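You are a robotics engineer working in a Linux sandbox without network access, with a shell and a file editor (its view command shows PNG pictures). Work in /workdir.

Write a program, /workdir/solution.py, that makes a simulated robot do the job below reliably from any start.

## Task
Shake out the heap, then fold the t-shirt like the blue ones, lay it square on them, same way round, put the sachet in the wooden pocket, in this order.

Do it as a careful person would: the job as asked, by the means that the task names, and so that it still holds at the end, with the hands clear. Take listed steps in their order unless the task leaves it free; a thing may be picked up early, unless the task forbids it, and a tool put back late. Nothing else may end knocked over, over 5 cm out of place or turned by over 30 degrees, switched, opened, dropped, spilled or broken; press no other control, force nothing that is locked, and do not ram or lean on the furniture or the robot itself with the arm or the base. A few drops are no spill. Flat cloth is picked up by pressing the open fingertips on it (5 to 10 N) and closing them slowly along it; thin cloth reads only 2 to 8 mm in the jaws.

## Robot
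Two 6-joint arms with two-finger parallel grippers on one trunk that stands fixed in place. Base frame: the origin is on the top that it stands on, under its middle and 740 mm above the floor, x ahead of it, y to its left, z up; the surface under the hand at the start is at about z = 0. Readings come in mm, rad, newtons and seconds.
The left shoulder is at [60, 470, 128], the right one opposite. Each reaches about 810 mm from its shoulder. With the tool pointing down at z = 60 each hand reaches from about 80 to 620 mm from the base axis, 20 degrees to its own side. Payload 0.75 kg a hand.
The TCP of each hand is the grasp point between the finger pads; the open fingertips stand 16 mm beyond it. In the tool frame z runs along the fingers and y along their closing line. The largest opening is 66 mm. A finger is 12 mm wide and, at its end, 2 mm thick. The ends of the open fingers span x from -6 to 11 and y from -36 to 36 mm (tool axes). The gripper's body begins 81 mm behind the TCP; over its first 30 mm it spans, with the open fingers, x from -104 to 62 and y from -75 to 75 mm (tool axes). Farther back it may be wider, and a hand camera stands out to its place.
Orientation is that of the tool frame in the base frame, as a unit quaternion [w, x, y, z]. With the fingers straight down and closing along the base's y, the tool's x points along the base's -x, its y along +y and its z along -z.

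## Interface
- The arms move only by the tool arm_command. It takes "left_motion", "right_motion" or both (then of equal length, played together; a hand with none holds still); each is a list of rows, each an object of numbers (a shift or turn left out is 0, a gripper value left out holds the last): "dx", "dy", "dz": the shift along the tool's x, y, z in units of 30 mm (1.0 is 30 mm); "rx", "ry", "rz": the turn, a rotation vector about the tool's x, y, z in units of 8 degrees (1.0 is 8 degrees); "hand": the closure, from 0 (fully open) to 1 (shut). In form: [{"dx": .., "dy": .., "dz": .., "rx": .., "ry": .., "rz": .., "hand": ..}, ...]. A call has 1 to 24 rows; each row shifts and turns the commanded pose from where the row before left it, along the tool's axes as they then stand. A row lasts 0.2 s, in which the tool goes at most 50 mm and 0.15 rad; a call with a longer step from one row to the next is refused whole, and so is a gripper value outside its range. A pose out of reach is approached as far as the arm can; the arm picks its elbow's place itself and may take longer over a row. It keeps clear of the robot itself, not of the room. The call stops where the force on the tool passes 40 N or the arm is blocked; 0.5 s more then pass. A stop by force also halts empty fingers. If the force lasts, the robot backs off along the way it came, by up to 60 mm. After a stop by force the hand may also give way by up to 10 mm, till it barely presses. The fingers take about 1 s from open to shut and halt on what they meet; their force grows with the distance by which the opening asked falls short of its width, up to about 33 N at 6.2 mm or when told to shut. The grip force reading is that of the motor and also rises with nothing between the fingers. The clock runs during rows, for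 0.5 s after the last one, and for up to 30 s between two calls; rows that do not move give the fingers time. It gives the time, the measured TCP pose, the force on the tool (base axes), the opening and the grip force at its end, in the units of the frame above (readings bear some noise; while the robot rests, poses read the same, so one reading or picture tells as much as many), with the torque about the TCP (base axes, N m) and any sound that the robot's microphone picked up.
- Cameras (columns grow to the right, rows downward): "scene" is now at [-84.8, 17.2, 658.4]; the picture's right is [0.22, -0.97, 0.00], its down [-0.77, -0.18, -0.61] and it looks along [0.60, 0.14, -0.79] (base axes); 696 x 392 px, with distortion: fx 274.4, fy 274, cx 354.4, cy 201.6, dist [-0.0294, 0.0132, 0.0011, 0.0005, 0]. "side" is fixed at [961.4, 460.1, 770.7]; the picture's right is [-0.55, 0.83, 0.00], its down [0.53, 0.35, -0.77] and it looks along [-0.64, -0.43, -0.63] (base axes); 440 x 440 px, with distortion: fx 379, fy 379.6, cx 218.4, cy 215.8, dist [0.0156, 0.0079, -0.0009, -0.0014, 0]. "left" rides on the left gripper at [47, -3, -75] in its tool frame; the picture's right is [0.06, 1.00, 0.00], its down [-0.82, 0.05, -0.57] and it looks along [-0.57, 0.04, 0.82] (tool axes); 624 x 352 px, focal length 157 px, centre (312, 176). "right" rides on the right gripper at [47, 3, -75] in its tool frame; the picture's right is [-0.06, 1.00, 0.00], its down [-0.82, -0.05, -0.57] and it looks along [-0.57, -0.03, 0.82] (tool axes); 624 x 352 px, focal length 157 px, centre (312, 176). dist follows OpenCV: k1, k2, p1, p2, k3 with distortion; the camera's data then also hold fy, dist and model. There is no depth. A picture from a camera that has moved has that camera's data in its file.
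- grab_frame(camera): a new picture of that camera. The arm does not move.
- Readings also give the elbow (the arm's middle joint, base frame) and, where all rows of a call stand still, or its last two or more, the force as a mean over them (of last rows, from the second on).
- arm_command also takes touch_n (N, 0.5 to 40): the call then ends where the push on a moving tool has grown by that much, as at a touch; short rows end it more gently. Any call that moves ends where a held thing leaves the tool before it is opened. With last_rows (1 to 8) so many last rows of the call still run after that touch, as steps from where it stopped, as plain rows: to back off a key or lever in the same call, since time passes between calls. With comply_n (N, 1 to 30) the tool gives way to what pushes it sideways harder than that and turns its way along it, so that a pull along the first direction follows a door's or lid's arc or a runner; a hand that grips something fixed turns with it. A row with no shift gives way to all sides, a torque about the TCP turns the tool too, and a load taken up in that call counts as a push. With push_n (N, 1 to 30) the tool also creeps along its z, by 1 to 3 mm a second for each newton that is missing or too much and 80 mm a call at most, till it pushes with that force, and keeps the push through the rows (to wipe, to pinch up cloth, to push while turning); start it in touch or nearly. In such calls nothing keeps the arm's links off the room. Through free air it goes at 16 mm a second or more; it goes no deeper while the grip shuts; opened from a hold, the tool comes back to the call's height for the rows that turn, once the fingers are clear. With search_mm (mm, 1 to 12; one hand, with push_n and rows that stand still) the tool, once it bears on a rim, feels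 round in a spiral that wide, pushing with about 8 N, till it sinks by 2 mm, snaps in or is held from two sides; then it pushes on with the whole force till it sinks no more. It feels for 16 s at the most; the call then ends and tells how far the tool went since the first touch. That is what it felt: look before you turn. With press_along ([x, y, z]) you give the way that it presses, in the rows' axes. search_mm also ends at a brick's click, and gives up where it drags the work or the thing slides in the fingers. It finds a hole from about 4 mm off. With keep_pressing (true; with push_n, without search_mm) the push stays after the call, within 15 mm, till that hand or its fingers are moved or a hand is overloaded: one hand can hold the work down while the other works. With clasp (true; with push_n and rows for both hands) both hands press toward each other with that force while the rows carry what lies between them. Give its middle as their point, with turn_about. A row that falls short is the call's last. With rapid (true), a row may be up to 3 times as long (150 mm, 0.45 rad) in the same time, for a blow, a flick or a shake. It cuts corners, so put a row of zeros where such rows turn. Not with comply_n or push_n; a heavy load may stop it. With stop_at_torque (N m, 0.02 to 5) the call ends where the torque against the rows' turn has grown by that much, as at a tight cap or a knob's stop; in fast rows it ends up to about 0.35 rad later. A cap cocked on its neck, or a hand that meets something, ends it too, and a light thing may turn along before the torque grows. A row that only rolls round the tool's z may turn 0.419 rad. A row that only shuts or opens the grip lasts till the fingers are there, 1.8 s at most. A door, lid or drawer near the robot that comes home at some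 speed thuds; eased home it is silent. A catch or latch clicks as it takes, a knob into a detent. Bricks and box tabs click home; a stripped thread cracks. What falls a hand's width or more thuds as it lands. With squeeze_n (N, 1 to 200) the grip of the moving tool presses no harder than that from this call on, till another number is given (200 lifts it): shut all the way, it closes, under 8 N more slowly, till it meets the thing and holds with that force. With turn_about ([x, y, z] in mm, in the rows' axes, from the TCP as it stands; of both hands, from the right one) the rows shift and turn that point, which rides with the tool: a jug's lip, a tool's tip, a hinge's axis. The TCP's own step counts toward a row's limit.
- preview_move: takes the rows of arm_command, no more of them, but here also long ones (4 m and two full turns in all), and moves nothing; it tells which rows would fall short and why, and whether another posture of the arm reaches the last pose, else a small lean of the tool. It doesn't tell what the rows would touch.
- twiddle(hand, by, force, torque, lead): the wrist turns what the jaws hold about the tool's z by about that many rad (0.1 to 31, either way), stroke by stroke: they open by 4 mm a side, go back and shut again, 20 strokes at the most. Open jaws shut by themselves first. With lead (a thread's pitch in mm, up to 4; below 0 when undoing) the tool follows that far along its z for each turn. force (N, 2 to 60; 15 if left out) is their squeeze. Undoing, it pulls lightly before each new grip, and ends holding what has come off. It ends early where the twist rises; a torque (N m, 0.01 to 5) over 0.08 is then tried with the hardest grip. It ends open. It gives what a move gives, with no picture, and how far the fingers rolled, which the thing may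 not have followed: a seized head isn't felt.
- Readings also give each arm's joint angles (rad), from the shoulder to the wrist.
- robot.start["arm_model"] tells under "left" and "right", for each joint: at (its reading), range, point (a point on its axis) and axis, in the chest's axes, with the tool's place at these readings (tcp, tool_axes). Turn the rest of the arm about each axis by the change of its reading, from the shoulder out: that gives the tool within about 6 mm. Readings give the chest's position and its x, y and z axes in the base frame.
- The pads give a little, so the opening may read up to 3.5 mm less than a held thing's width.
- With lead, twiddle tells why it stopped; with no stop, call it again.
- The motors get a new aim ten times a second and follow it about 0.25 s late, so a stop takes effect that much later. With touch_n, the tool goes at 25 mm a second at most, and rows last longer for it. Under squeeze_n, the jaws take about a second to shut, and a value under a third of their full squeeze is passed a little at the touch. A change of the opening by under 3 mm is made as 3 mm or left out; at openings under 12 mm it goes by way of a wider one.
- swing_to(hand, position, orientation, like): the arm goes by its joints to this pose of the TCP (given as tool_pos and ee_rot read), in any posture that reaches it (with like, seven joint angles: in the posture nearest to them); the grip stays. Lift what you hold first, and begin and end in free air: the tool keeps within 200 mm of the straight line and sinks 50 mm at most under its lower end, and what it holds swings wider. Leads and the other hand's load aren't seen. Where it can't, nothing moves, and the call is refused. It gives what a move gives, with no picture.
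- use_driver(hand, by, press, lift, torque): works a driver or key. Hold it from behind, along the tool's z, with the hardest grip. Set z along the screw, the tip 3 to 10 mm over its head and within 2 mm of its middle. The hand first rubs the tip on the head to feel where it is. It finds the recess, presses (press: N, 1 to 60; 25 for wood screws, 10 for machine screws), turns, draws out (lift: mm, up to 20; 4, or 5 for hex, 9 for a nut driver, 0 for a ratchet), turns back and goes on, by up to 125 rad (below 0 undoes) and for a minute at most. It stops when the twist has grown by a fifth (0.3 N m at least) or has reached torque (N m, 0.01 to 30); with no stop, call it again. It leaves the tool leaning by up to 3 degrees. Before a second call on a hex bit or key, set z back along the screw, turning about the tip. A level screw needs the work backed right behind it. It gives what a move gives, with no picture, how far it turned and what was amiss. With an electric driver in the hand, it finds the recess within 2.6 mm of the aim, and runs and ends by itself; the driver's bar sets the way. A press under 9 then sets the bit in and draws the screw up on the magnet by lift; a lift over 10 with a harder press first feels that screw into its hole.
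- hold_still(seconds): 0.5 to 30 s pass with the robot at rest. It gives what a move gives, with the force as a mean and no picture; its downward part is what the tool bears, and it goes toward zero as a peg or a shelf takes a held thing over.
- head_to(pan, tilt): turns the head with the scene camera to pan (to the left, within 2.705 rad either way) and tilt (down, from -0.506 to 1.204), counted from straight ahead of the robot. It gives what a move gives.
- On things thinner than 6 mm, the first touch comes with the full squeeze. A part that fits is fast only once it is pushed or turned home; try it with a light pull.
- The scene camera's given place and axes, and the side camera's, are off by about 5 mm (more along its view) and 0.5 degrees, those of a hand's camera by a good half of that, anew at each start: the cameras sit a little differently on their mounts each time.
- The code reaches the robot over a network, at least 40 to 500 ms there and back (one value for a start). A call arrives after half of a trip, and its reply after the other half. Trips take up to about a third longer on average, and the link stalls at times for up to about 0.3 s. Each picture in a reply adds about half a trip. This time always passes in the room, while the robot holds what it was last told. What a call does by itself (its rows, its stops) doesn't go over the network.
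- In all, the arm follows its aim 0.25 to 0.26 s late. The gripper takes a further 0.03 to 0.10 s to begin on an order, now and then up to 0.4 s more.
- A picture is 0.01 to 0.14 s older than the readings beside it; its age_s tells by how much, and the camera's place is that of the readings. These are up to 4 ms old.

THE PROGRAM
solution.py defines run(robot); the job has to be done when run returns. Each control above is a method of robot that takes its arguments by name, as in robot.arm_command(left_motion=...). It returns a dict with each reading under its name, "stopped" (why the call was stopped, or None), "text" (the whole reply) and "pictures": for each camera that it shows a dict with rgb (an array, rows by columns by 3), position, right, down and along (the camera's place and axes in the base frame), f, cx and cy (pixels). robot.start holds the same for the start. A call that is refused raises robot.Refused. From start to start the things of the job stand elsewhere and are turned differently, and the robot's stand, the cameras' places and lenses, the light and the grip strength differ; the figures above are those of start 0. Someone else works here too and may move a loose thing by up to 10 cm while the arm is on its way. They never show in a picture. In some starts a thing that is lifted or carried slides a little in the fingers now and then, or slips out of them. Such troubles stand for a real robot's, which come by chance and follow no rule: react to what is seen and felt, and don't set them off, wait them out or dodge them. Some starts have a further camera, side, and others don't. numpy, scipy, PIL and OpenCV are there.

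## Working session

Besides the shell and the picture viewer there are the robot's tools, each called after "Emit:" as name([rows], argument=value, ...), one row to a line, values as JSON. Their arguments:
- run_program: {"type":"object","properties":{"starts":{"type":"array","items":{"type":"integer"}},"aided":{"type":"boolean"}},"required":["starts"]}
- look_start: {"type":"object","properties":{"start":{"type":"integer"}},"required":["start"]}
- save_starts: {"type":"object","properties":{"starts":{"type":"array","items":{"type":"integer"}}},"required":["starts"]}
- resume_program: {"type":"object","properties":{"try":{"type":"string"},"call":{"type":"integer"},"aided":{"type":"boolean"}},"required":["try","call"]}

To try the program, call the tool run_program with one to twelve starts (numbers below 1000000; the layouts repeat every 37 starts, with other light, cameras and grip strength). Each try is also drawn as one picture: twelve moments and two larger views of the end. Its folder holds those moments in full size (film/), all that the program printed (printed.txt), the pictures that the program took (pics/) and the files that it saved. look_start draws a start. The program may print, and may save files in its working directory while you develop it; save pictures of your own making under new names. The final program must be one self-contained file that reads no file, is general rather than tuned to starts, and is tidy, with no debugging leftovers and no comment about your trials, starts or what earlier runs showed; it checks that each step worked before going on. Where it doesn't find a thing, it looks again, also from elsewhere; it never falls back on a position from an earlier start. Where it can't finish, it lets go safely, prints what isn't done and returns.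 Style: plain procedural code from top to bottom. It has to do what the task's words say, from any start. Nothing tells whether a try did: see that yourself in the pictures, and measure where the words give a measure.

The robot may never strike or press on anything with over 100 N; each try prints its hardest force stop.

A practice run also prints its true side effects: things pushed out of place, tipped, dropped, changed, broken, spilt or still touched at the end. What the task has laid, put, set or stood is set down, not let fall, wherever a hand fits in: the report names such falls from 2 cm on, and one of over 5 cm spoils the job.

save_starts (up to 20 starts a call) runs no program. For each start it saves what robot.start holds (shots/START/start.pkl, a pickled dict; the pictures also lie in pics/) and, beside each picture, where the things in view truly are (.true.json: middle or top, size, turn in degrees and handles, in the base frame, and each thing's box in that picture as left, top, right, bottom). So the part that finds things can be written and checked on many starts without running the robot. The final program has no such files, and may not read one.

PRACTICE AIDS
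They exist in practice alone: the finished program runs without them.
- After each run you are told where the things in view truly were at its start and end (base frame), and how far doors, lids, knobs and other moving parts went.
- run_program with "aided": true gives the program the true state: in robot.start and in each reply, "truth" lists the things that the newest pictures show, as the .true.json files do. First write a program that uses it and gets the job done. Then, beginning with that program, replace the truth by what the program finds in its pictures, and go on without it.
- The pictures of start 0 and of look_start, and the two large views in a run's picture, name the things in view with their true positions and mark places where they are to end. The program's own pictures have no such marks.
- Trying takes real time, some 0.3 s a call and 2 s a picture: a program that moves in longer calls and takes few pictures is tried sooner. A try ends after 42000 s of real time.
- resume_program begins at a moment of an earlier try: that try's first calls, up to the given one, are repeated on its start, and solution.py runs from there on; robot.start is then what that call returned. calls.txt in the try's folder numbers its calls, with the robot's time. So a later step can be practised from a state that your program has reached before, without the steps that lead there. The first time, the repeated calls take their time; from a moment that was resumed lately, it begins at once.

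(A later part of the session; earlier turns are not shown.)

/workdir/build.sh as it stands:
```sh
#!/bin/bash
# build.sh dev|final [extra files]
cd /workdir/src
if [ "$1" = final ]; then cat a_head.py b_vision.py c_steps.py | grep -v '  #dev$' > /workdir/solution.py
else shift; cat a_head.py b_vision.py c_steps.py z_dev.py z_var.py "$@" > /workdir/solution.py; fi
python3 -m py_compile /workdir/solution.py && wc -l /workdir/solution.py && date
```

```bash
cd /workdir && sed -n 1,420p src/c_steps.py
```

```text
# Pinching cloth

def edge_grip(hand, edge, out, bite, gap, tilt, pitch, follow=0.35):
    """A grip across an edge: one fingertip bite mm in on the cloth, the other gap mm outside it and lower."""
    head = max(heading(perp(out)), heading(-perp(out)), key=lambda a: along(a) @ along(0.7 * bearing(hand, edge)))
    R = leaning(hand, [on_level(edge, -8), on_level(edge + 8 * along(head), 50)], head, tilt, (heading(-out), pitch))
    return {'middle': edge + out * (gap - bite) / 2, 'R': R, 'span': (bite + gap) / np.cos(np.radians(pitch)),
            'rise': (bite + gap) / 2 * np.tan(np.radians(pitch)),
            'draw': -out * (follow * (bite + gap) + 4 * give(hand, edge)),
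            'peek': along(head) * max(0, 14 - 0.7 * np.degrees(np.arccos(-R[2, 2])))}


def give(hand, p):
    """By how many mm the arm yields to a newton there."""
    return distance(hand, p) / 375


def hover(grips, z):
    """Hold the open hands over their grips so that their cameras see them."""
    ways = {}
    for hand, grip in grips.items():
        p = grip['middle'] + grip['peek']
        ways[hand] = [way(hand, 0.85 * p + 0.15 * aim(hand)[:2], z + 55, grip['R'], closure(grip['span']), FAST),
                      way(hand, p, z, grip['R'])]
    go(ways)


def press_and_shut(grips, surface):
    """Press the open fingertips down till the force shows it, and close them slowly along the table."""
    level = {hand: max(surface, grip['rise']) for hand, grip in grips.items()}
    go({hand: [point(grip['middle'], level[hand] + 18, grip['R'], closure(grip['span']))]
        for hand, grip in grips.items()}, 14)
    log('   lag', {h: np.round(lag(h), 1) for h in grips}, 'F', {h: force(h)[2] for h in grips})  #dev
    ways = {}
    for hand, grip in grips.items():
        p, off = grip['middle'], np.clip(lag(hand), -6, (6, 6, 8))
        ways[hand] = [point(p - off[:2] - 1.5 * along(bearing(hand, p)), level[hand] - off[2] - 4 * give(hand, p),
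                            grip['R'])]
    for _ in range(4):
        play(route(ways, 9))
        show('down', ways)  #dev
        ways = {hand: [point(p, p[2] - min(11 - force(hand)[2], 8) * give(hand, p), R)]
                for hand, (p, R) in S['aim'].items() if hand in grips and force(hand)[2] < 6.5}
        if not ways:
            break
    paths = {}
    for hand, grip in grips.items():
        p, R = S['aim'][hand]
        p = p - (0, 0, (np.clip(10 - force(hand)[2], 0, 8) - np.clip(force(hand)[2] - 18, 0, 6) / 2) * give(hand, p))
        draw = on_level(grip['draw'], surface - level[hand])
        paths[hand] = [(p, R, S['closed'][hand])] + [(p + draw * k, R, 1.) for k in (0.05, 0.3, 0.65, 1, 1, 1)]
        S['pinched'][hand] = grip['middle'], R
    S['squeeze'] = 30
    play(paths)
    S['squeeze'] = 200
    if any(holds(hand) and S['reading'][hand + '_grip_force'] < 10 for hand in grips):
        set_fingers(grips, 1.)
    show('pinch', grips)  #dev


def pinch_edges(shirt, edges, bite, pitch=4., tilts=(0, 0), surface=2.):
    """Pinch the shirt at edges, each given as a point, the way out and, next to a corner, the way to that corner.

    Gives the pinched points as the scene camera would place them.
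    """
    todo, pinched = list(edges), {}
    for deeper, gap, steeper in ((0, 9, 0), (3, 5, -6), (7, 11, 5)):
        grips = {hand: edge_grip(hand, edges[hand][0] + S['offset'][hand], edges[hand][1], bite + deeper, gap, tilt,
                                 pitch + steeper) for hand, tilt in zip(HANDS, tilts) if hand in todo}
        hover(grips, surface + 38)
        for hand, grip in grips.items():
            edge, out, to_corner = edges[hand]
            c = colours(hand_picture(hand), surface + 1.5)
            match_shirt(hand, c, shirt, edge)
            edge = edge + S['offset'][hand]
            if to_corner is not None:
                edge = edge + unit(to_corner) * (
                    edge_along(c, edge - 0.8 * bite * out + to_corner, unit(to_corner), 16) or 0)
            edge = edge + out * (edge_along(c, edge, out, 16 + 2 * deeper) or 0)
            log('   edge', hand, np.round(edge - S['offset'][hand] - edges[hand][0], 1))  #dev
            grip['middle'] = edge + out * (gap - bite - deeper) / 2
            pinched[hand] = edge - S['offset'][hand] - out * (bite + deeper)
        press_and_shut(grips, surface)
        todo = [hand for hand in todo if not holds(hand)]
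        if not todo:
            return pinched
        log('   MISSED', todo)  #dev
    raise RuntimeError('the fingers get no hold of the t-shirt')


def put_back():
    """After a mishap near the table: take what a hand still holds back to where it was pinched, and let go."""
    ways = {}
    for hand in filter(holds, HANDS):
        p, R = S['pinched'][hand]
        height = 12 + min(0.3 * norm(aim(hand)[:2] - p), 90)
        ways[hand] = [way(hand, (aim(hand)[:2] + p) / 2, max(height, aim(hand)[2] / 2), R), way(hand, p, 10, R)]
    if ways:
        play(route(ways, 28))
    let_go(HANDS)


def put_down():
    """After a mishap in the air: lay what a hand still holds on the middle of the table, and let go."""
    high = [hand for hand in HANDS if holds(hand) and aim(hand)[2] > 60]
    if len(high) < 2:
        let_go([hand for hand in HANDS if hand not in high], 40)
    if high:
        half = max(norm(aim('left') - aim('right')) / 2 if len(high) == 2 else 0, 70)
        play(route({hand: [aloft(hand, aim(hand), max(aim(hand)[2], 400), 55)]
                    + [aloft(hand, (x, SIDE[hand] * half - 55), z, tilt)
                       for x, z, tilt in ((480, 440, 55), (370, 250, 40), (190, 20, 20))] for hand in high}))
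        let_go(high, 34)


# Shaking out

def choose_place(cam, shirt, half_shape, best_x, xs):
    """Where on the table a shape, given by one half, lies clear of the other things."""
    c = colours(cam, 0)
    things = solid_part(c['wood'] | c['blue'] | c['purple'], 6) & ~grown(shirt, 8)
    spots = np.array([(x, y) for x in xs for y in range(-130, 46, 5)], float)
    shape = np.array([(u, s * v) for u, v in half_shape for s in (-1, 1)], float)
    room = sample(clearance(things | ~S['table']), spots[:, None] + shape).min(1)
    best = (np.minimum(room, 24) - np.abs(spots - (best_x, -55)) @ (0.2, 0.15)).argmax()
    log('   place', spots[best], 'room', round(float(room[best])))  #dev
    return spots[best]


def pinch_heap(ends, takers):
    """Pinch ends of the heap; takers tells which hand takes which end."""
    on_pile = (np.abs(to_frame(ends, S['board']) - (PILE_MIDDLE, 0)) < PILE / 2 - 15).all(1).any()
    insist(on_pile and 'the t-shirt lies crumpled on the pile')
    grips = {}
    for hand, k in takers.items():
        out = unit(ends[k] - ends[1 - k])
        p = ends[k] - 12 * out
        grips[hand] = {'middle': p, 'out': out, 'span': 36, 'rise': 0, 'draw': vec(0, 0), 'peek': 0,
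                       'R': leaning(hand, [on_level(p, -8), on_level(p, 110)], bearing(hand, p), 24)}
    for depth in (10, 13, 16):
        hover(grips, 70)
        for hand, grip in grips.items():
            c = colours(hand_picture(hand), 5)
            cloth = c['yellow'] & c['seen'] & around(grip['middle'], 55)
            insist(cloth.sum() < 25 and 'the heap is not where it was seen')
            inside = -clearance(c['yellow'] | ~c['seen'])[cloth]
            points = GRID[cloth][inside >= min(depth, inside.max())]
            outmost = points @ grip['out'] - 0.35 * norm(points - grip['middle'], axis=1)
            grip['middle'] = points[outmost.argmax()]
        press_and_shut(grips, 3.)
        grips = {hand: grip for hand, grip in grips.items() if not holds(hand)}
        if not grips:
            return
        log('   MISSED', list(grips))  #dev
    raise RuntimeError('the fingers get no hold of the heap')


def draw_nearer(ends, k):
    """One hand draws the end of the heap that the other one cannot reach toward that hand."""
    hand, toward = HANDS[1 - k], -along(bearing(HANDS[k], ends[k]))
    pinch_heap(ends, {hand: k})
    p, R = S['aim'][hand]
    carry({hand: [raised(hand, 45), way(hand, p[:2] + 90 * toward, 45, R), way(hand, p[:2] + 120 * toward, 14, R)]}, 30)
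    let_go([hand], 34)


def spread_heap(cam, shirt, ends):
    """Lift the heap by its ends, stretch and shake it, and draw it out on the table toward the robot."""
    x0, y0 = choose_place(cam, shirt, [(0, 235), (40, 215), (90, 165), (200, 165), (325, 165)], 165, range(135, 200, 5))
    pinch_heap(ends, {'left': 0, 'right': 1})
    half = 185

    def held(hand, x, z, tilt):
        return aloft(hand, vec(x, y0 + SIDE[hand] * half), z, tilt)

    carry({hand: [raised(hand, 90), aloft(hand, (held(hand, 380, 450, 55)[0] + aim(hand)) / 2, 290, 40),
                  held(hand, 380, 450, 55)] for hand in HANDS})
    while half < 220 and force('right')[1] - force('left')[1] < 7:
        half += 18
        carry({hand: [held(hand, 380, 450, 55)] for hand in HANDS})
    half -= 4
    shake(2)
    carry({hand: [held(hand, x0 + 390, 375, 55), held(hand, x0 + 240, 240, 40), held(hand, x0, 20, 20)]
           for hand in HANDS})
    let_go(HANDS, 34, {hand: vec(-12, 12 * SIDE[hand]) for hand in HANDS})


def pinch_hem(shirt, hem, first):
    """Pinch the hem's corners, the left hand that with the index first. Gives half the span that keeps it taut."""
    across, edges = unit(hem[1] - hem[0]), {}
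    for hand, k in zip(HANDS, (first, 1 - first)):
        to_corner = 14 * (2 * k - 1) * across
        edges[hand] = hem[k] - to_corner, -perp(across), to_corner
    pinch_edges(shirt, edges, 18, 3, (15, 15))
    return norm(aim('left') - aim('right')) / 2 + 3


def lay_from_hem(cam, shirt, hem, first):
    """Hang the shirt from its hem, shake it, and draw it out flat toward the robot."""
    shape = [(0, 160), (120, 160), (245, 195), (290, 215), (330, 230), (385, 135), (425, 55), (420, 0)]
    x0, y0 = choose_place(cam, shirt, shape, 120, range(95, 160, 5))
    half = pinch_hem(shirt, hem, first)

    def at(hand, x):
        return vec(x + S['offset'][hand][0], y0 + SIDE[hand] * half)

    carry({hand: [raised(hand, 70), aloft(hand, at(hand, np.clip(hem[0, 0], 320, 460)), 330, 50),
                  aloft(hand, at(hand, 460), 535, 72)] for hand in HANDS})
    shake(1)
    ways = {}
    for hand in HANDS:
        R = leaning(hand, [on_level(at(hand, x0 + 18), 0)], -90 * SIDE[hand], 15)
        ways[hand] = [aloft(hand, at(hand, 590), 440, 65), aloft(hand, at(hand, 400), 290, 45),
                      way(hand, at(hand, x0 + 90), 70, R), point(at(hand, x0 + 18), 4, R, None, 30)]
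    carry(ways)
    let_go(HANDS, 24, {hand: vec(-24, 0) for hand in HANDS})


def lay_crosswise(shirt, hem):
    """Lay the shirt down with one corner of its hem behind the other, so that the hands can change corners."""
    half = pinch_hem(shirt, hem, 0)
    stations = ((300, -55, 90, 240, 40), (350, -55, 90, 440, 55), (350, -110, 135, 440, 55), (350, -170, 180, 400, 55),
                (350, -90, 180, 220, 40), (350, 40, 180, 12, 20))
    carry({hand: [raised(hand, 70)] + [aloft(hand, vec(x, y) + SIDE[hand] * half * along(turn), z, tilt)
                                       for x, y, turn, z, tilt in stations] for hand in HANDS})
    let_go(HANDS, 24, {hand: vec(0, 20) for hand in HANDS})


def shake_out():
    """Work on the shirt till it lies flat, front down, with its hem toward the robot. Gives its mask and frame."""
    last = None
    for moves_left in range(7, -1, -1):
        cam, shirt = search('t-shirt', find_shirt)
        misfit, hem = find_hem(shirt)
        frame = flat_frame(shirt, hem) if misfit < 5 else None
        note('shake out', last, 'hem', round(misfit, 1), 'area', shirt.sum() * CELL ** 2, 'print', shows_print(cam, shirt))  #dev
        if frame is not None and not shows_print(cam, shirt):
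            return shirt, frame
        insist(not moves_left and 'the t-shirt does not come to lie flat')
        spread, ends = shirt.sum() * CELL ** 2 > 70000, far_ends(cam, shirt)
        stretch = [distance(hand, end) for hand, end in zip(HANDS, ends)]
        try:
            if frame is not None:
                lay_crosswise(shirt, hem)
                last = 'crosswise'
            elif last == 'crosswise' and misfit < 8:
                lay_from_hem(cam, shirt, hem, hem[:, 0].argmax())
                last = 'hem'
            elif (spread and misfit < 6.5) or (last == 'spread' and misfit < 12):
                lay_from_hem(cam, shirt, hem, hem[:, 1].argmax())
                last = 'hem'
            elif max(stretch) > 735:
                draw_nearer(ends, np.argmax(stretch))
            else:
                spread_heap(cam, shirt, ends)
                last = 'spread'
        except RuntimeError:
            mishap()  #dev
            put_down()


# Folding

def fold_over(hand, frame, start, flat, line, top):
    """Carry the pinched point from start over the line to the mirror image of its place on the flat shirt."""
    pivot = line + 5

    def at(u, v, z, pace):
        return way(hand, spot(frame, hand, u, v) + S['offset'][hand], z, S['pinched'][hand][1], None, pace)

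    arc = []
    for angle in (40, 70, 105, 135):
        u, v = start + (flat - start) * min(1, angle / 105)
        out, up = 0.93 * (v - pivot) * along(angle)
        arc.append(at(u, pivot + out, 4 + up, 28))
    end = 2 * pivot - flat[1]
    log('   fold', hand, np.round(start), np.round(flat), round(end))  #dev
    carry({hand: arc + [at(flat[0], end + 14, top + 10, 28), at(flat[0], end, top, 15)]})
    let_go([hand], 22, {hand: -22 * outward(frame, hand)})


def fold_edges(shirt, frame, edges, flat, bite, line, tops):
    """Pinch the sides at edges, and fold first the left and then the right one over the line."""
    pinched = pinch_edges(shirt, {hand: (spot(frame, hand, *edge), outward(frame, hand), None)
                                  for hand, edge in edges.items()}, bite)
    start = {hand: to_frame(p, frame) * (1, SIDE[hand]) for hand, p in pinched.items()}
    if len(edges) == 2:
        u, v = start['right']
        flap, aside = v - line - 5, tipped(S['aim']['right'][1], frame[2] + 90, 25)
        carry({'right': [way('right', spot(frame, 'right', u, v - 0.04 * flap) + S['offset']['right'], 4 + 0.25 * flap,
                             aside)]}, 28)
    for hand, top in zip(HANDS, tops):
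        if hand in edges:
            fold_over(hand, frame, start[hand], start[hand] + flat[hand] - edges[hand], line, top)


def waist(edge):
    return vec(55, reach_at(edge, 55))


def cuff(edge):
    """The place for the fingers on a sleeve's end."""
    sleeve = edge[(edge[:, 0] > 235) & (edge[:, 0] < 365)]
    insist(len(sleeve) == 0 and 'the t-shirt has left its place')
    u = min(sleeve[sleeve[:, 1] > sleeve[:, 1].max() - 3, 0].mean() - 16, 325)
    return vec(u, reach_at(edge, u))


def fold_in_sides(shirt, frame):
    """Fold in the sides at the hem, then at the sleeves. Gives the shirt's new mask."""
    for find, bite, line, tops in [(waist, 16, 84, (7, 7)), (cuff, 18, 87, (9, 13))]:
        if find is waist:
            cuffs = {hand: cuff(half_outline(shirt, frame, hand)) for hand in HANDS}
        for tries_left in (3, 2, 1, 0):
            edges = {hand: find(half_outline(shirt, frame, hand)) for hand in HANDS}
            note('sides', find.__name__, {h: np.round(e) for h, e in edges.items()})  #dev
            edges = {hand: edge for hand, edge in edges.items() if edge[1] > 122}
            if not edges:
                break
            insist(not tries_left and 'a side of the t-shirt does not stay folded')
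            flat = {hand: cuffs[hand] if edge[1] > 190 and norm(cuffs[hand] - edge) < 70 else edge
                    for hand, edge in edges.items()}
            try:
                fold_edges(shirt, frame, edges, flat, bite, line, tops)
            except RuntimeError:
                mishap()  #dev
                put_back()
            shirt = look_at_shirt()
    return shirt


def fold_hem(shirt, frame):
    """Pinch the hem with the sides that lie on it, and carry it over onto the shoulders."""
    edges, across, shoulders, tilts = {}, {}, [], vec(30, 22) + vec(-1, 1) * np.clip(0.25 * frame[1] + 8, 0, 22)
    for hand in HANDS:
        edge = half_outline(shirt, frame, hand)
        across[hand] = np.clip(reach_at(edge, edge[:, 0].min() + 25) - 19, 62, 80)
        hem, shoulder = ends_at(shirt, frame, SIDE[hand] * across[hand], 3)
        edges[hand] = spot(frame, hand, hem, across[hand]), -along(frame[2]), None
        shoulders.append(shoulder)
    pinched = pinch_edges(shirt, edges, 20, 7, tilts, 4.)
    land, ways = np.mean(shoulders) - 31, {}
    log('   shoulders', np.round(shoulders), 'across', across, 'land', round(land))  #dev
    for hand, tilt in zip(HANDS, tilts):
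        half, ways[hand] = (land - to_frame(pinched[hand], frame)[0]) / 2, []
        for angle in np.radians([20, 45, 70, 95, 120, 145, 165, 178]):
            radius = half * (1 - 0.1 * np.sin(2 * angle) ** 2 - 0.05 * np.sin(angle))
            offset = S['offset'][hand] + (scene_error() - S['offset'][hand]) * angle / np.pi
            p = spot(frame, hand, land - half - radius * np.cos(angle), across[hand] + 1) + offset
            p = on_level(p, 8 + radius * np.sin(angle))
            ways[hand].append((p, leaning(hand, [p], frame[2] - 90 * SIDE[hand], tilt), None, 35 if angle < 3 else 18))
    carry(ways)
    let_go(HANDS, 24, {hand: 22 * along(frame[2]) for hand in HANDS})


def fold_in_half(shirt, frame):
    """Gives the folded shirt's mask and frame, and where along that the fold and the collar lie."""
    frame = centred(shirt, frame, 20, 385)[0]
    collar = ends_at(shirt, frame, 0, 80)[1]
    note('strip', np.round(frame, 1), collar, [(u, *(round(reach_at(half_outline(shirt, frame, h), u)) for h in HANDS)) for u in range(20, 400, 40)])  #dev
    for _ in range(2):
        try:
            fold_hem(shirt, frame)
        except RuntimeError:
            mishap()  #dev
            put_back()
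        shirt = look_at_shirt()
        folds = [ends_at(shirt, frame, v, 10)[0] for v in (-50, 50)]
        note('packet', np.round(folds), collar)  #dev
        if all(abs(collar - fold - PILE[0]) < 35 for fold in folds):
            return shirt, frame, np.mean(folds), collar
        insist(max(folds) > 70 and 'the t-shirt is folded askew')
    raise RuntimeError('the hem does not stay on the shoulders')


# Moving the board

def work_place(board, shirt, frame):
    """A free place for the board at which both hands reach the pile."""
    off_shirt, on_table = clearance(shirt), -clearance(S['table'])
    rim = np.array([p for k in np.linspace(-1, 1, 8) for s in (-1, 1) for p in ((k, s), (s, k))])
    rim = rim * BOARD / 2 + (BOARD_MIDDLE, 0)
    spots = np.array([(x, y) for x in range(120, 330, 10) for y in range(100, 460, 10)], float)
    left_hand = place([(365, 175), (335, 160)], frame)

    def lack(distances, least):
        return np.maximum(least - distances.min(1), 0)

    best = (np.inf,)
    for turn in range(-50, 11, 5):
        turned = vec(0, 0, turn)
        edge = spots[:, None] + place(rim, turned)
        grips = spots[:, None] + place(vec((-100, 75), (-100, -75), (130, -75)) + (PILE_MIDDLE, 0), turned)
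        off_pile = (np.abs(to_frame(left_hand - spots[:, None], turned) - (PILE_MIDDLE, 0)) - PILE / 2).max(-1)
        cost = 6 * (lack(sample(off_shirt, edge), 24) + lack(sample(on_table, edge), -10)
                    + lack(distance('left', edge), 135) + lack(norm(edge, axis=-1), 80))
        cost += 3 * (lack(off_pile, 32) + lack(distance('left', grips[:, :1]), 235))
        cost += np.maximum(distance('right', grips[:, 1:]) - (660, 700), 0).sum(1)
        cost += 0.04 * norm(spots - board[:2], axis=1) + 0.3 * abs(turn - board[2]) + 0.4 * abs(turn + 10)
        if cost.min() < best[0]:
            best = cost.min(), vec(*spots[cost.argmin()], turn)
    log('   work place', best)  #dev
    return best[1]


def is_at(board, goal, within):
    return norm(board[:2] - goal[:2]) < within and abs(board[2] - goal[2]) < 0.4 * within


def slide_board(board, goal, within, looked_again):
    """Take the board by the side wall of its pocket and slide it to goal."""
    wall = (-4, -61)
    p = place(wall, board) + scene_error()
    R = leaning('left', [on_level(p, 10)], board[2])
    go({'left': [way('left', p, 150, R, closure(50), FAST), way('left', p, 52, R)]})
    seen = match_board(hand_picture('left'), board, -1)
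    log('   board', np.round(board, 1), 'by hand', seen if seen is None else np.round(seen, 1))  #dev
    insist(seen is None and not looked_again and 'the board is not where it was seen')
    seen = board + on_level(scene_error(), 0) if seen is None else seen
    off = np.clip(lag('left'), -8, 8)
```

```bash
cd /workdir && sed -n 420,702p src/c_steps.py
```

```text
    off = np.clip(lag('left'), -8, 8)
    p = place(wall, seen) - 0.6 * off[:2]
    R = leaning('left', [on_level(p, 10)], seen[2])
    go({'left': [point(p, 36, R), point(p, 14 - off[2], R, None, 15)]})
    S['squeeze'] = 40
    set_fingers(['left'], 1., 5)
    show('wall', ['left'])  #dev
    insist(not 3 < opening('left') < 13 and 'the fingers have missed the pocket')
    shift, z, target = aim('left')[:2] - place(wall, board), aim('left')[2] + 6, goal
    for _ in range(3):
        stations = np.linspace(S['board'], target, 5)[1:]
        go({'left': [way('left', place(wall, at) + shift, z, rotation((0, 0, np.radians(at[2] - board[2]))) @ R)
                     for at in stations]}, 18, 0.05)
        S['board'] = target
        found = find_board(picture('scene'), goal)
        log('   at', found, 'goal', goal)  #dev
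        if found is None or is_at(found, goal, 0.6 * within):
            break
        target = target + np.clip(goal - found, (-25, -25, -12), (25, 25, 12))


def bring_board(goal, within):
    for attempt in range(5):
        board = look_at_board()
        note('board', np.round(board, 1), 'goal', np.round(goal, 1))  #dev
        if is_at(board, goal, within):
            return board
        insist(attempt == 4 and 'the board does not go to its place')
        with suppress(RuntimeError):
            slide_board(board, goal, within, attempt > 0)
        S['squeeze'] = 200
        let_go(['left'], max(26, opening('left')))


# Turning the folded shirt over onto the pile

def corner_grip(hand, frame, u, v, bite, gap, yaw, tilt, pitch):
    """A slanting grip across a corner of the folded shirt, with the inner fingertip at u, v."""
    out = along(frame[2] + yaw * SIDE[hand])
    return edge_grip(hand, spot(frame, hand, u, v) + bite * out, out, bite, gap, tilt, pitch, 0.5)


def find_corner(hand, frame, collar, half):
    """Where this hand's camera sees the shoulder end and the side of the folded shirt."""
    c = colours(hand_picture(hand), 3.)

    def shift(points, out, span):
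        found = [edge_along(c, spot(frame, hand, u, v), out, span) for u, v in points]
        log('   corner', hand, found)  #dev
        found = [d for d in found if d is not None]
        insist(not found and 'the folded t-shirt is not where it was seen')
        return np.clip(np.median(found), -22, 22)

    v = half + shift([(collar - du, half) for du in (44, 54, 64, 74)], outward(frame, hand), 32)
    return vec(collar - 32 + shift([(collar - 22, v - dv) for dv in (14, 20, 26)], along(frame[2]), 38), v)


def shoulder_hangs(hand):
    """Whether cloth has stayed behind, on the far side of the lifted fingers."""
    cam = hand_picture(hand)
    yellow = solid_part(sort_colours(cam, cam['rgb'][60:134])['yellow'], 4)
    log('   beyond', hand, (SIDE[hand] * (np.flatnonzero(yellow.any(0)) - cam['cx'])).max(initial=0), 'w', opening(hand))  #dev
    return (SIDE[hand] * (np.flatnonzero(yellow.any(0)) - cam['cx'])).max(initial=0) > 44


def hanging(hand, frame):
    return facing(frame[2] - 90 * SIDE[hand], 38)


def lift_corners(shirt, frame, collar):
    """Grip all layers at both shoulders and lift a little. Gives the frame between the grips and half their span."""
    half = {hand: np.clip(reach_at(half_outline(shirt, frame, hand), collar - 85), 85, 102) for hand in HANDS}
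    frame, todo = frame + on_level(scene_error(), 0), HANDS
    for deeper, gap, steeper, least in ((0, 8, 0, 3), (4, 11, -7, 3), (7, 12, 4, 0.7), (4, 14, -12, 0.7)):
        hover({hand: corner_grip(hand, frame, collar - 54, half[hand] - 28, 35, 8, 25, 26, 24) for hand in todo}, 64)
        grips, bite = {}, CORNER_BITE + deeper
        for hand in todo:
            u, v = find_corner(hand, frame, collar, half[hand]) - (CORNER_INSET, bite * along(CORNER_YAW)[1])
            grips[hand] = corner_grip(hand, frame, u, v, bite, gap, CORNER_YAW, 6, CORNER_PITCH + steeper)
        go({hand: [point(grip['middle'], 52, grip['R'], closure(grip['span']))] for hand, grip in grips.items()})
        press_and_shut(grips, 5.)
        peek('side', *todo)  #dev
        todo = [hand for hand in todo if opening(hand) < least]
        if not todo:
            low = dict(S['aim'])
            middle = vec(*(aim('left') + aim('right'))[:2] / 2, frame[2])
            span = norm(aim('left') - aim('right')) / 2 + 10

            def lifted(hand, back, z, share):
                return way(hand, spot(middle, hand, -back, span), z, blend(low[hand][1], hanging(hand, frame), share))

            play(route({hand: [lifted(hand, 5, 40, 0.1), lifted(hand, 22, 100, 0.5)] for hand in HANDS}, 30))
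            peek('side')  #dev
            todo = [hand for hand in HANDS if shoulder_hangs(hand) or not holds(hand)]
            if not todo:
                return middle, span
            go({hand: [lifted(hand, 0, 40, 0.1), lifted(hand, -4, 10, 0)] for hand in HANDS}, 25)
        log('   SCOOP AGAIN', todo)  #dev
        let_go(todo, 30, {hand: 20 * along(frame[2] + CORNER_YAW * SIDE[hand]) for hand in todo}, stay_near=True)
    raise RuntimeError('the fingers do not get all layers of the folded t-shirt')


def lay_on_pile(middle, span, hang, collar, pile):
    """Lift the folded shirt till it hangs, set its fold on the pile's far end and lay the shoulders toward the robot.

    The fold is hang mm below the fingers, and the collar ends collar mm beyond them.
    """
    carry({hand: [way(hand, spot(middle, hand, -back, span), z, hanging(hand, middle))
                  for back, z in ((70, hang - 15), (110, PILE_TOP + hang + 45))] for hand in HANDS}, 35)
    peek('side', 'scene')  #dev
    end = (collar - hang) / 2
    fold = end + hang
    log('   hang', round(hang), 'collar', round(collar), 'span', round(span), 'pile', np.round(pile, 1))  #dev

    def follow(*stations):
        ways = {}
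        for hand, tilt, last_tilt in (('left', 30, 8), ('right', 42, 20)):
            upright, off = facing(pile[2] - 90 * SIDE[hand], tilt), np.clip(lag(hand), -20, 20) * (1, 1, 0.85)
            last = tipped(facing(pile[2] - (90 + LAY_YAW) * SIDE[hand], last_tilt), pile[2] - LAY_YAW * SIDE[hand],
                          LAY_PITCH)
            ways[hand] = [way(hand, spot(pile, hand, u, span) - off[:2], PILE_TOP + z - off[2],
                              blend(upright, last, share), None, pace) for u, z, share, pace in stations]
        carry(ways)
        log('   lag', {h: np.round(lag(h)) for h in HANDS})  #dev

    def arc(angle, slack):
        up, back = (hang - slack) * along(angle)
        return fold - back, 6 + up, (angle - 15) / 70, 26

    follow((fold + 14, hang + 50, 0, 35), (fold + 14, hang + 30, 0, 12))
    peek('side', 'scene')  #dev
    follow((fold + 10, hang - 12, 0, 15), arc(15, 14))
    follow(arc(35, 12), arc(52, 10))
    follow(arc(70, 7), (end + 8, 34, 1, 20))
    peek('side', 'scene')  #dev
    follow((end, LAY_HEIGHT, 1, 10))
    show('set')  #dev
    peek('side', 'left', 'right')  #dev
    let_go(HANDS, 34, {hand: 32 * along(pile[2] + (180 - LAY_YAW) * SIDE[hand]) for hand in HANDS})


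def lies_square(pile):
    """Whether the shirt's four edges are those of the pile."""
    shirt = search('t-shirt', lambda cam: find_shirt(cam, PILE_TOP + 14))[1]
    sides = [side_line(half_outline(shirt, pile, hand), -60, 85) @ (1, u) for hand in HANDS for u in (-60, 85)]
    off = np.r_[np.abs(ends_at(shirt, pile, 0, 70)) - PILE[0] / 2, np.array(sides) - PILE[1] / 2]
    note('on pile: near far left left right right', np.round(off))  #dev
    peek('side')  #dev
    return np.abs(off).max() < 25


def fold_onto_pile():
    """Gives whether the shirt has come to lie square on the pile."""
    shirt, frame = shake_out()
    shirt = fold_in_sides(shirt, frame)
    shirt, frame, fold, collar = fold_in_half(shirt, frame)
    S['home'] = look_at_board()
    board = bring_board(work_place(S['home'], shirt, frame), 22)
    pile = search('pile', lambda cam: find_pile(cam, board))[1]
    middle, span = lift_corners(look_at_shirt(), frame, collar)
    gripped = to_frame(middle[:2] - scene_error(), frame)[0]
    log('   scene error', np.round(scene_error(), 1))  #dev
    lay_on_pile(middle, span, gripped - fold, collar - gripped, pile + on_level(scene_error(), 0))
    return lies_square(pile)


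def return_board():
    if S['home'] is not None:
        bring_board(S['home'], 14)
        S['home'] = None


# The sachet

def take_sachet(hand, sachet, level):
    """Grip the sachet across its width. Gives how high the fingertips are over what it lies on."""
    head = max(sachet[2] + vec(-180, 0, 180), key=lambda a: along(a) @ along(0.6 * bearing(hand, sachet)))
    p = sachet[:2] + 22 * along(head)
    R = leaning(hand, [on_level(p, 0), on_level(p, 60)], head)
    go({hand: [way(hand, p, 150, R, 0., FAST), way(hand, p, level + 62, R)]})
    seen = find_sachet(hand_picture(hand), around(sachet, 140))
    log('   sachet', np.round(sachet), 'by hand', seen if seen is None else np.round(seen))  #dev
    insist(seen is None and 'the sachet is not where it was seen')
    R = leaning(hand, [on_level(seen, 0), on_level(seen, 60)], head + (seen[2] - head + 90) % 180 - 90)
    go({hand: [point(seen, level + 34, R)]})
    off = np.clip(lag(hand), -9, 9)
    go({hand: [point(seen[:2] - off[:2], level + 7 - off[2], R)]}, 16)
    S['squeeze'] = 9
    set_fingers([hand], 1., 2)
    show('sachet', [hand])  #dev
    insist(not 15 < opening(hand) < 50 and 'the fingers have missed the sachet')
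    return measured(hand)[0][2] - level


def set_down(hand, p, R, z):
    """Lower the held sachet till the fingertips are at z, and let go."""
    carry({hand: [way(hand, p, z + 12, R)]}, 14)
    play(route({hand: [way(hand, p, z - lag(hand)[2] - 2, R)]}, 7))
    show('set down', [hand])  #dev
    set_fingers([hand], closure(opening(hand) + 12), 3)
    go({hand: [raised(hand, aim(hand)[2] + 35, 20), raised(hand, 160, FAST), parked(hand)]})


def hand_across(height):
    """Carry the sachet low over the table to where the left hand reaches it."""
    z, middle = aim('right')[2] + 16, vec(265, 15)
    carry({'right': [raised('right', z, 15), way('right', middle, z, facing(0))]}, 36)
    set_down('right', middle, facing(0), height)


def put_in_pocket(board, height):
    """Carry the sachet in from the side, just over the rim, and lower it where the hand's camera sees the pocket."""
    R, z = leaning('left', [on_level(board, 10)], board[2] - 90), height + 41

    def beside(v, level, pace=None):
        return way('left', place((-5, v), board), level, R, None, pace)

    carry({'left': [raised('left', z - 20, 15), beside(-230, z - 8), beside(-165, z)]}, 36)
    high = z - np.clip(lag('left')[2], -12, 0)
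    carry({'left': [beside(-140, high, 15), beside(40, high)]}, 36)
    seen = match_board(hand_picture('left'), board, 1)
    log('   pocket', np.round(board, 1), 'by hand', seen if seen is None else np.round(seen, 1))  #dev
    seen = board + on_level(scene_error(), 0) if seen is None else seen
    R = leaning('left', [on_level(seen, 10)], seen[2] - 90)
    carry({'left': [way('left', seen, z - 4, R)]}, 20)
    set_down('left', seen[:2] - np.clip(lag('left')[:2], -8, 8), R, POCKET_FLOOR + height)


def stow_sachet():
    for moves_left in range(7, -1, -1):
        board = look_at_board()
        sachet = search('sachet', lambda cam: find_sachet(cam, grown(S['table'], 10)))[1]
        u, v = to_frame(sachet, board)
        note('sachet', np.round(sachet), 'in pocket frame', round(u), round(v))  #dev
        if abs(u) < 34 and abs(v) < 70:
            return
        insist(not moves_left and 'the sachet does not get into the pocket')
        hand = 'left' if distance('left', sachet) < 570 else 'right'
        height = 0
        try:
            height = take_sachet(hand, sachet, BOARD_TOP if -45 < u < 60 and abs(v) < BOARD[1] / 2 else 0)
            if hand == 'left':
                put_in_pocket(board, height)
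            else:
                hand_across(height)
        except RuntimeError:
            mishap()  #dev
            if holds(hand):
                play(route({hand: [way(hand, aim(hand), height + 2, S['aim'][hand][1])]}, 7))
            let_go([hand], FULL_OPENING)


# The job

def run(robot):
    S.update(robot=robot, reading=robot.start, view=None, board=None, home=None, squeeze=200, pinched={},
             told=dict.fromkeys(HANDS, 200), closed=dict.fromkeys(HANDS, 0.),
             offset={hand: vec(0, 0) for hand in HANDS}, offsets={hand: [] for hand in HANDS})
    S['aim'] = {hand: measured(hand) for hand in HANDS}
    todo = ['fold the t-shirt and lay it on the pile', 'put the sachet in the pocket']
    try:
        park(HANDS)
        S['table'] = search('table', find_table)[1]
        look_at_board()
        for tries_left in (1, 0):
            try:
                if not fold_onto_pile():
                    print('Not done: the t-shirt is on the pile, but its edges are not square with it.')
                break
            except RuntimeError as trouble:
                mishap()  #dev
                put_down()
                return_board()
                insist(not tries_left and trouble)
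        todo[0] = 'slide the board back to its place'
        return_board()
        del todo[0]
        stow_sachet()
    except (RuntimeError, robot.Refused) as trouble:
        mishap()  #dev
        S['aim'] = {hand: measured(hand) for hand in HANDS}
        put_down()
        print(f'Not done: {"; ".join(todo)}. Reason: {trouble}.')
```

```bash
cd /workdir && cat src/z_dev.py src/z_var.py src/x_exp.py; cat dev/strips.py dev/fin.py dev/sheet.py; ls runs
```

```text
# ---- development harness
import traceback
def log(*a):
    with open('log.txt','a') as f: print(*a,file=f)
def truth(name):
    for t in S.get('truth') or []:
        if t['name']==name: return t
def note(*a):
    t=truth('yellow t-shirt'); log('==',S['reading']['time_s'],*a)
    if t: log('      truth',{k:v for k,v in t.items() if k not in('name','box')})
    if a[0] in('board','sachet') or 'pile' in a[0]: log('      ',[{k:v for k,v in t.items() if k in('centre','top','yaw','tilt')} for t in S.get('truth') or [] if t['name'] in('wooden pocket','folded blue t-shirt','sachet')])
def show(tag,hands=HANDS):
    r=S['reading']; s=f"[{tag}] t={r['time_s']}"
    for h in hands: s+=f"\n    {h[0]} tip={np.round(measured(h)[0],1)} err={np.round(lag(h),1)} F={r[h+'_force']} w={r[h+'_gripper_width']} g={r[h+'_grip_force']}"
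    log(s)
def mishap(): log('   MISHAP',traceback.format_exc().strip().splitlines()[-1]); show('mishap')
def picture(camera):
    r=S['robot'].grab_frame(camera=camera)
    if camera=='scene' and 'truth' in r: S['truth']=r['truth']
    return r['pictures'][camera]
def peek(*cams):
    for c in cams:
        try: picture(c)
        except Exception: pass
    t=truth('yellow t-shirt')
    if 'scene' in cams and t: log('      truth',{k:v for k,v in t.items() if k not in('name','box')})
import contextlib
@contextlib.contextmanager
def suppress(e):
    try: yield
    except e: mishap()
class TimeUp(Exception): pass
_play=play
def play(paths):
    if S['reading']['time_s']>S.get('cap',CAP): raise TimeUp
    return _play(paths)
_run=run
def run(robot):
    S['truth']=robot.start.get('truth'); t=truth('linen board')
    if t:
        L=min(LAY,key=lambda s:np.hypot(LAY[s][0]-t['centre'][0],LAY[s][1]-t['centre'][1])); globals().update(VAR.get(L,{})); log('layout',L,VAR.get(L))
    try: _run(robot); log('end',S['reading']['time_s'])
    except Exception: log(traceback.format_exc())
LAY={0: [430.0, 389.0], 1: [390.0, 378.0], 2: [362.0, 382.0], 3: [398.0, 306.0], 4: [390.0, 335.0], 5: [521.0, 327.0], 6: [340.0, 332.0], 7: [446.0, 345.0], 8: [475.0, 417.0], 9: [381.0, 461.0], 10: [445.0, 367.0], 11: [350.0, 351.0], 12: [352.0, 303.0], 13: [479.0, 438.0], 14: [393.0, 304.0], 15: [398.0, 337.0], 16: [359.0, 315.0], 17: [386.0, 348.0], 18: [506.0, 386.0], 19: [415.0, 345.0], 20: [465.0, 420.0], 21: [333.0, 342.0], 22: [432.0, 388.0], 23: [361.0, 385.0], 24: [339.0, 331.0], 25: [391.0, 446.0], 26: [469.0, 281.0], 27: [503.0, 453.0], 28: [487.0, 424.0], 29: [444.0, 427.0], 30: [627.0, 325.0], 31: [400.0, 372.0], 32: [416.0, 384.0], 33: [345.0, 322.0], 34: [356.0, 302.0], 35: [359.0, 483.0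], 36: [378.0, 336.0]}
CAP=265
A=dict(CORNER_PITCH=17.); B=dict(CORNER_YAW=70.,CORNER_INSET=38.)
VAR={25:A,17:A,34:A,28:B,20:B,36:B}


# ---- experiment
def tension(frame):
    return (force('right') - force('left'))[:2] @ outward(frame, 'left') / 2
def stretch(frame, least, most, step=5):
    for k in range(0, most, step):
        go({hand: [way(hand, aim(hand)[:2] + step * outward(frame, hand), aim(hand)[2], S['aim'][hand][1])] for hand in HANDS})
        log('   stretch', round(norm(aim('left')-aim('right'))/2), 'measured', round(norm(measured('left')[0]-measured('right')[0])/2,1), 'T', round(tension(frame),1), [opening(h) for h in HANDS])
        if tension(frame) > least: break
    return norm(aim('left') - aim('right')) / 2
def lay_on_pile(middle, span, hang, collar, pile):
    carry({hand: [way(hand, spot(middle, hand, -back, span), z, hanging(hand, middle))
                  for back, z in ((70, hang - 15), (110, PILE_TOP + hang + 45))] for hand in HANDS}, 35)
    peek('side'); log('T',tension(middle))
    span = stretch(middle, X['T'], 35)
    peek('side','scene')
    end = (collar - hang) / 2 + X.get('du',0)
    fold = end + hang
    log('   hang', round(hang), 'collar', round(collar), 'span', round(span), 'pile', np.round(pile, 1))
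    def follow(*stations):
        ways = {}
        out = outward(pile, 'left'); apart = (lag('left') - lag('right'))[:2] @ out / 2
        for hand, tilt, last_tilt in (('left', 30, 8), ('right', 42, 20)):
            upright, off = facing(pile[2] - 90 * SIDE[hand], tilt), np.clip(lag(hand), -20, 20) * (1, 1, 0.85)
            off[:2] -= apart * outward(pile, hand)
            last = tipped(facing(pile[2] - (90 + LAY_YAW) * SIDE[hand], last_tilt), pile[2] - LAY_YAW * SIDE[hand], LAY_PITCH)
            ways[hand] = [way(hand, spot(pile, hand, u, span) - off[:2], PILE_TOP + z - off[2], blend(upright, last, share), None, pace) for u, z, share, pace in stations]
        carry(ways)
        log('   lag', {h: np.round(lag(h)) for h in HANDS}, 'T', round(tension(pile),1))
    def arc(angle, slack):
        up, back = (hang - slack) * along(angle)
        return fold - back, 6 + up, (angle - 15) / 70, 26
    follow((fold + 14, hang + 50, 0, 35), (fold + 14, hang + 30, 0, 12))
    follow((fold + 10, hang - 12, 0, 15), arc(15, 14))
    follow(arc(35, 12), arc(52, 10))
    follow(arc(70, 7), (end + 8, 40, 1, 20))
    follow((end, LAY_HEIGHT, 1, 10))
    show('set'); peek('side', 'scene')
    if X.get('pull'):
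        S['squeeze'] = X['sq']; set_fingers(HANDS, 1., 3); show('light')
        for k in range(X['pull']):
            r=play(route({hand: [way(hand, aim(hand)[:2] + 9 * along(pile[2] + X['dir'] * SIDE[hand]), aim(hand)[2], S['aim'][hand][1])] for hand in HANDS},5)); show('pull'); peek('side')
            if r: break
        S['squeeze'] = 200
    let_go(HANDS, 26, {hand: X['sweep'] * along(pile[2] + (180 - LAY_YAW) * SIDE[hand]) for hand in HANDS})
def _run(robot):
    S.update(robot=robot, reading=robot.start, view=(0,1.0), home=None, squeeze=200, pinched={}, told=dict.fromkeys(HANDS, 200), closed=dict.fromkeys(HANDS, closure(24)),
             offset={hand: vec(1, .5) for hand in HANDS}, offsets={hand: [vec(1,.5)] for hand in HANDS}, board=vec(139.2,225.7,-3.7))
    S['aim'] = {hand: parked(hand)[:2] for hand in HANDS}
    S['table'] = (GRID[...,0]<640)&(np.abs(GRID[...,1])<600)
    globals().update(X.get('set',{}))
    frame, fold, collar, pile = vec(132.4,-55.3,1.5), 205.5, 425.3, vec(315.7,212.2,-3.7)
    middle, span = lift_corners(look_at_shirt(), frame, collar)
    gripped = to_frame(middle[:2] - scene_error(), frame)[0]
    lay_on_pile(middle, span, gripped - fold, collar - gripped, pile + on_level(scene_error(), 0))
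    lies_square(pile)
VAR={}
X=dict(T=7,pull=3,sq=4,dir=105,sweep=14,du=-4,set=dict(CORNER_YAW=70.,CORNER_INSET=38.,LAY_PITCH=30.,LAY_HEIGHT=24.))
"""strips.py runs..: flat shirt, after waist, strip, packet, in the strip's frame with guide lines"""
import sys,re,glob; sys.path.insert(0,'/workdir/dev'); sys.path.insert(0,'/workdir')
from tv import load
import numpy as np, cv2, os, solution as m
m.log=lambda *a:None
rows=[]
for r in sys.argv[1:]:
    L=open(r+'/log.txt').read(); g=re.findall(r'strip \[([^\]]*)\]',L)
    if not g: continue
    fr=np.array(g[-1].split(),float)
    fs=sorted(glob.glob(r+'/pics/*_scene.png'))[1:]; cams=[load(f) for f in fs]; m.S['table']=m.find_table(cams[0]); pick={}
    for f,c in zip(fs,cams):
        sh=m.find_shirt(c)
        if sh is None: continue
        P=m.to_frame(m.GRID[sh],fr); ln=np.ptp(P[:,0]); w=np.ptp(P[:,1]); w0=np.ptp(P[P[:,0]<80,1]) if (P[:,0]<80).any() else 0
        k='flat' if ln>390 and w0>270 else 'waist' if ln>390 and w>290 else 'strip' if ln>390 and w<290 else 'packet' if 190<ln<280 and w<250 and abs(P[:,0].max()-425)<25 else None
        if k and not(k=='packet' and k in pick): pick[k]=c
    ims=[]
    for k in os.environ.get('K','strip,packet').split(','):
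        u0=170 if k=='packet' else -20; W=250 if k in('flat','waist') else 135
        uu,vv=np.meshgrid(np.arange(450,u0,-1.),np.arange(W,-W,-1.),indexing='ij')
        if k not in pick: ims.append(np.zeros(uu.shape+(3,),np.uint8)); continue
        im=cv2.remap(pick[k]['rgb'],m.project(pick[k],m.on_level(m.place(np.stack([uu,vv],-1),fr),6)),None,cv2.INTER_CUBIC)[:,:,::-1].copy()
        for v in(-94,94): im[::4,W+v]=(255,0,0)
        cv2.putText(im,r.split('start')[-1],(4,16),0,0.55,(0,0,255),2); ims.append(im)
    w=max(i.shape[1] for i in ims); rows.append(np.vstack([np.pad(i,((0,0),(0,w-i.shape[1]),(0,0))) for i in ims]))
n=int(os.environ.get('N',6))
while len(rows)%n: rows.append(rows[0]*0)
cv2.imwrite('/workdir/view/m.png',np.vstack([np.hstack(rows[i:i+n]) for i in range(0,len(rows),n)]))
"""fin.py runs.. : last scene picture about the pile, as top view on z=70, with side crop"""
import sys,glob,re; sys.path.insert(0,'/workdir/dev')
from tv import *
ims=[]
for r in sys.argv[1:]:
    f=sorted(glob.glob(r+'/pics/*_scene.png'))[-1]; c=load(f)
    t=json.load(open(f"/workdir/shots/{int(r.rstrip('/').split('start')[-1])%37}/pics/000_scene.true.json"))['things']
    p=[x for x in t if x['name']=='linen board'][0]['centre']
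    im=top(c,65,(p[0]-140,p[0]+230),(p[1]-185,p[1]+185),370/400)[:400,:400,::-1].copy()
    cv2.putText(im,r.split('/')[-1],(4,16),0,0.55,(0,0,255),2); ims.append(im)
while len(ims)%4: ims.append(ims[0]*0)
cv2.imwrite('/workdir/view/m.png',np.vstack([np.hstack(ims[i:i+4]) for i in range(0,len(ims),4)]))
"""sheet.py run n1 n2 ... : pictures by number; scene as top view, side cropped on the yellow"""
import sys; sys.path.insert(0,'/workdir/dev')
from tv import *
H=int(os.environ.get('H',340)); b=list(map(float,os.environ.get('B','250,620,-220,150').split(',')))
def tile(f):
    c=load(f); im=c['rgb']
    if 'side' in f or ('scene' in f and os.environ.get('RAW')):
        h=cv2.cvtColor(im,cv2.COLOR_RGB2HSV); m=((h[...,0]>20)&(h[...,0]<36)&(h[...,1]>95)&(h[...,2]>50)).astype(np.uint8); m=cv2.morphologyEx(m,cv2.MORPH_OPEN,np.ones((5,5)))
        n,l,st,ce=cv2.connectedComponentsWithStats(m); k=1+st[1:,4].argmax() if n>1 else 0; x,y,w,hh=st[k,:4]; r=int(max(w,hh)*0.62+10); cx,cy=x+w//2,y+hh//2
        im=cv2.resize(np.pad(im,((r,r),(r,r),(0,0)))[cy:cy+2*r,cx:cx+2*r],(H,H),interpolation=cv2.INTER_CUBIC)
    elif 'scene' in f: im=top(c,float(os.environ.get('Z',5)),(b[0],b[1]),(b[2],b[3]),(b[1]-b[0])/H)[:H]
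    else: im=im[:264,90:534]; im=cv2.resize(im,(int(H*444/264),H),interpolation=cv2.INTER_CUBIC)
    im=im[:,:,::-1].copy(); cv2.putText(im,f.split('start')[-1].replace('/pics/',':')[:-4],(4,16),0,0.55,(0,0,255),2); return im
def sheet(fs,out='/workdir/view/m.png',W=1900):
    rows=[[]]
    for f in fs:
        if f is None:
            if rows[-1]: rows.append([])
            continue
        t=tile(f)
        if sum(x.shape[1] for x in rows[-1])+t.shape[1]>W: rows.append([])
        rows[-1].append(t)
    rows=[np.hstack(r) for r in rows if r]; w=max(r.shape[1] for r in rows)
    cv2.imwrite(out,np.vstack([np.pad(r,((0,0),(0,w-r.shape[1]),(0,0))) for r in rows]))
if __name__=='__main__':
    fs=[]
    for a in sys.argv[1:]:
        if a.startswith('runs'): run=a; fs.append(None)
        else: fs+=glob.glob(f'{run}/pics/{int(a):03d}_*.png')
    sheet(fs)
002_start1
004_start4
005_start17
006_start15
006_start17
006_start32
006_start4
007_start15
007_start17
007_start20
007_start21
007_start26
007_start27
007_start30
007_start32
007_start4
007_start5
007_start6
007_start9
008_start9
009_start6
010_start15
010_start17
010_start20
010_start21
010_start26
010_start27
010_start30
010_start32
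010_start4
010_start5
010_start6
010_start9
011_start26
011_start32
011_start35
011_start5
012_start17
012_start20
012_start21
012_start27
012_start30
012_start4
012_start5
012_start6
013_start17
013_start20
013_start21
013_start27
013_start32
013_start4
013_start5
013_start6
014_start17
014_start20
014_start21
014_start27
014_start32
014_start4
014_start5
014_start6
015_start20
016_start20
017_start20
018_start13
018_start18
018_start25
018_start26
018_start28
018_start3
018_start34
018_start36
018_start46
018_start54
018_start57
018_start64
019_start36
```

```bash
cd /workdir && ./build.sh dev >/dev/null && K=flat,waist,strip N=4 python3 dev/strips.py runs/018_start13 runs/018_start25 runs/018_start26 runs/018_start46 && cp view/m.png view/a.png && K=flat,waist,strip N=4 python3 dev/strips.py runs/018_start28 runs/018_start57 runs/018_start64 runs/018_start18 && cp view/m.png view/b.png
```

```text
(no output)
```

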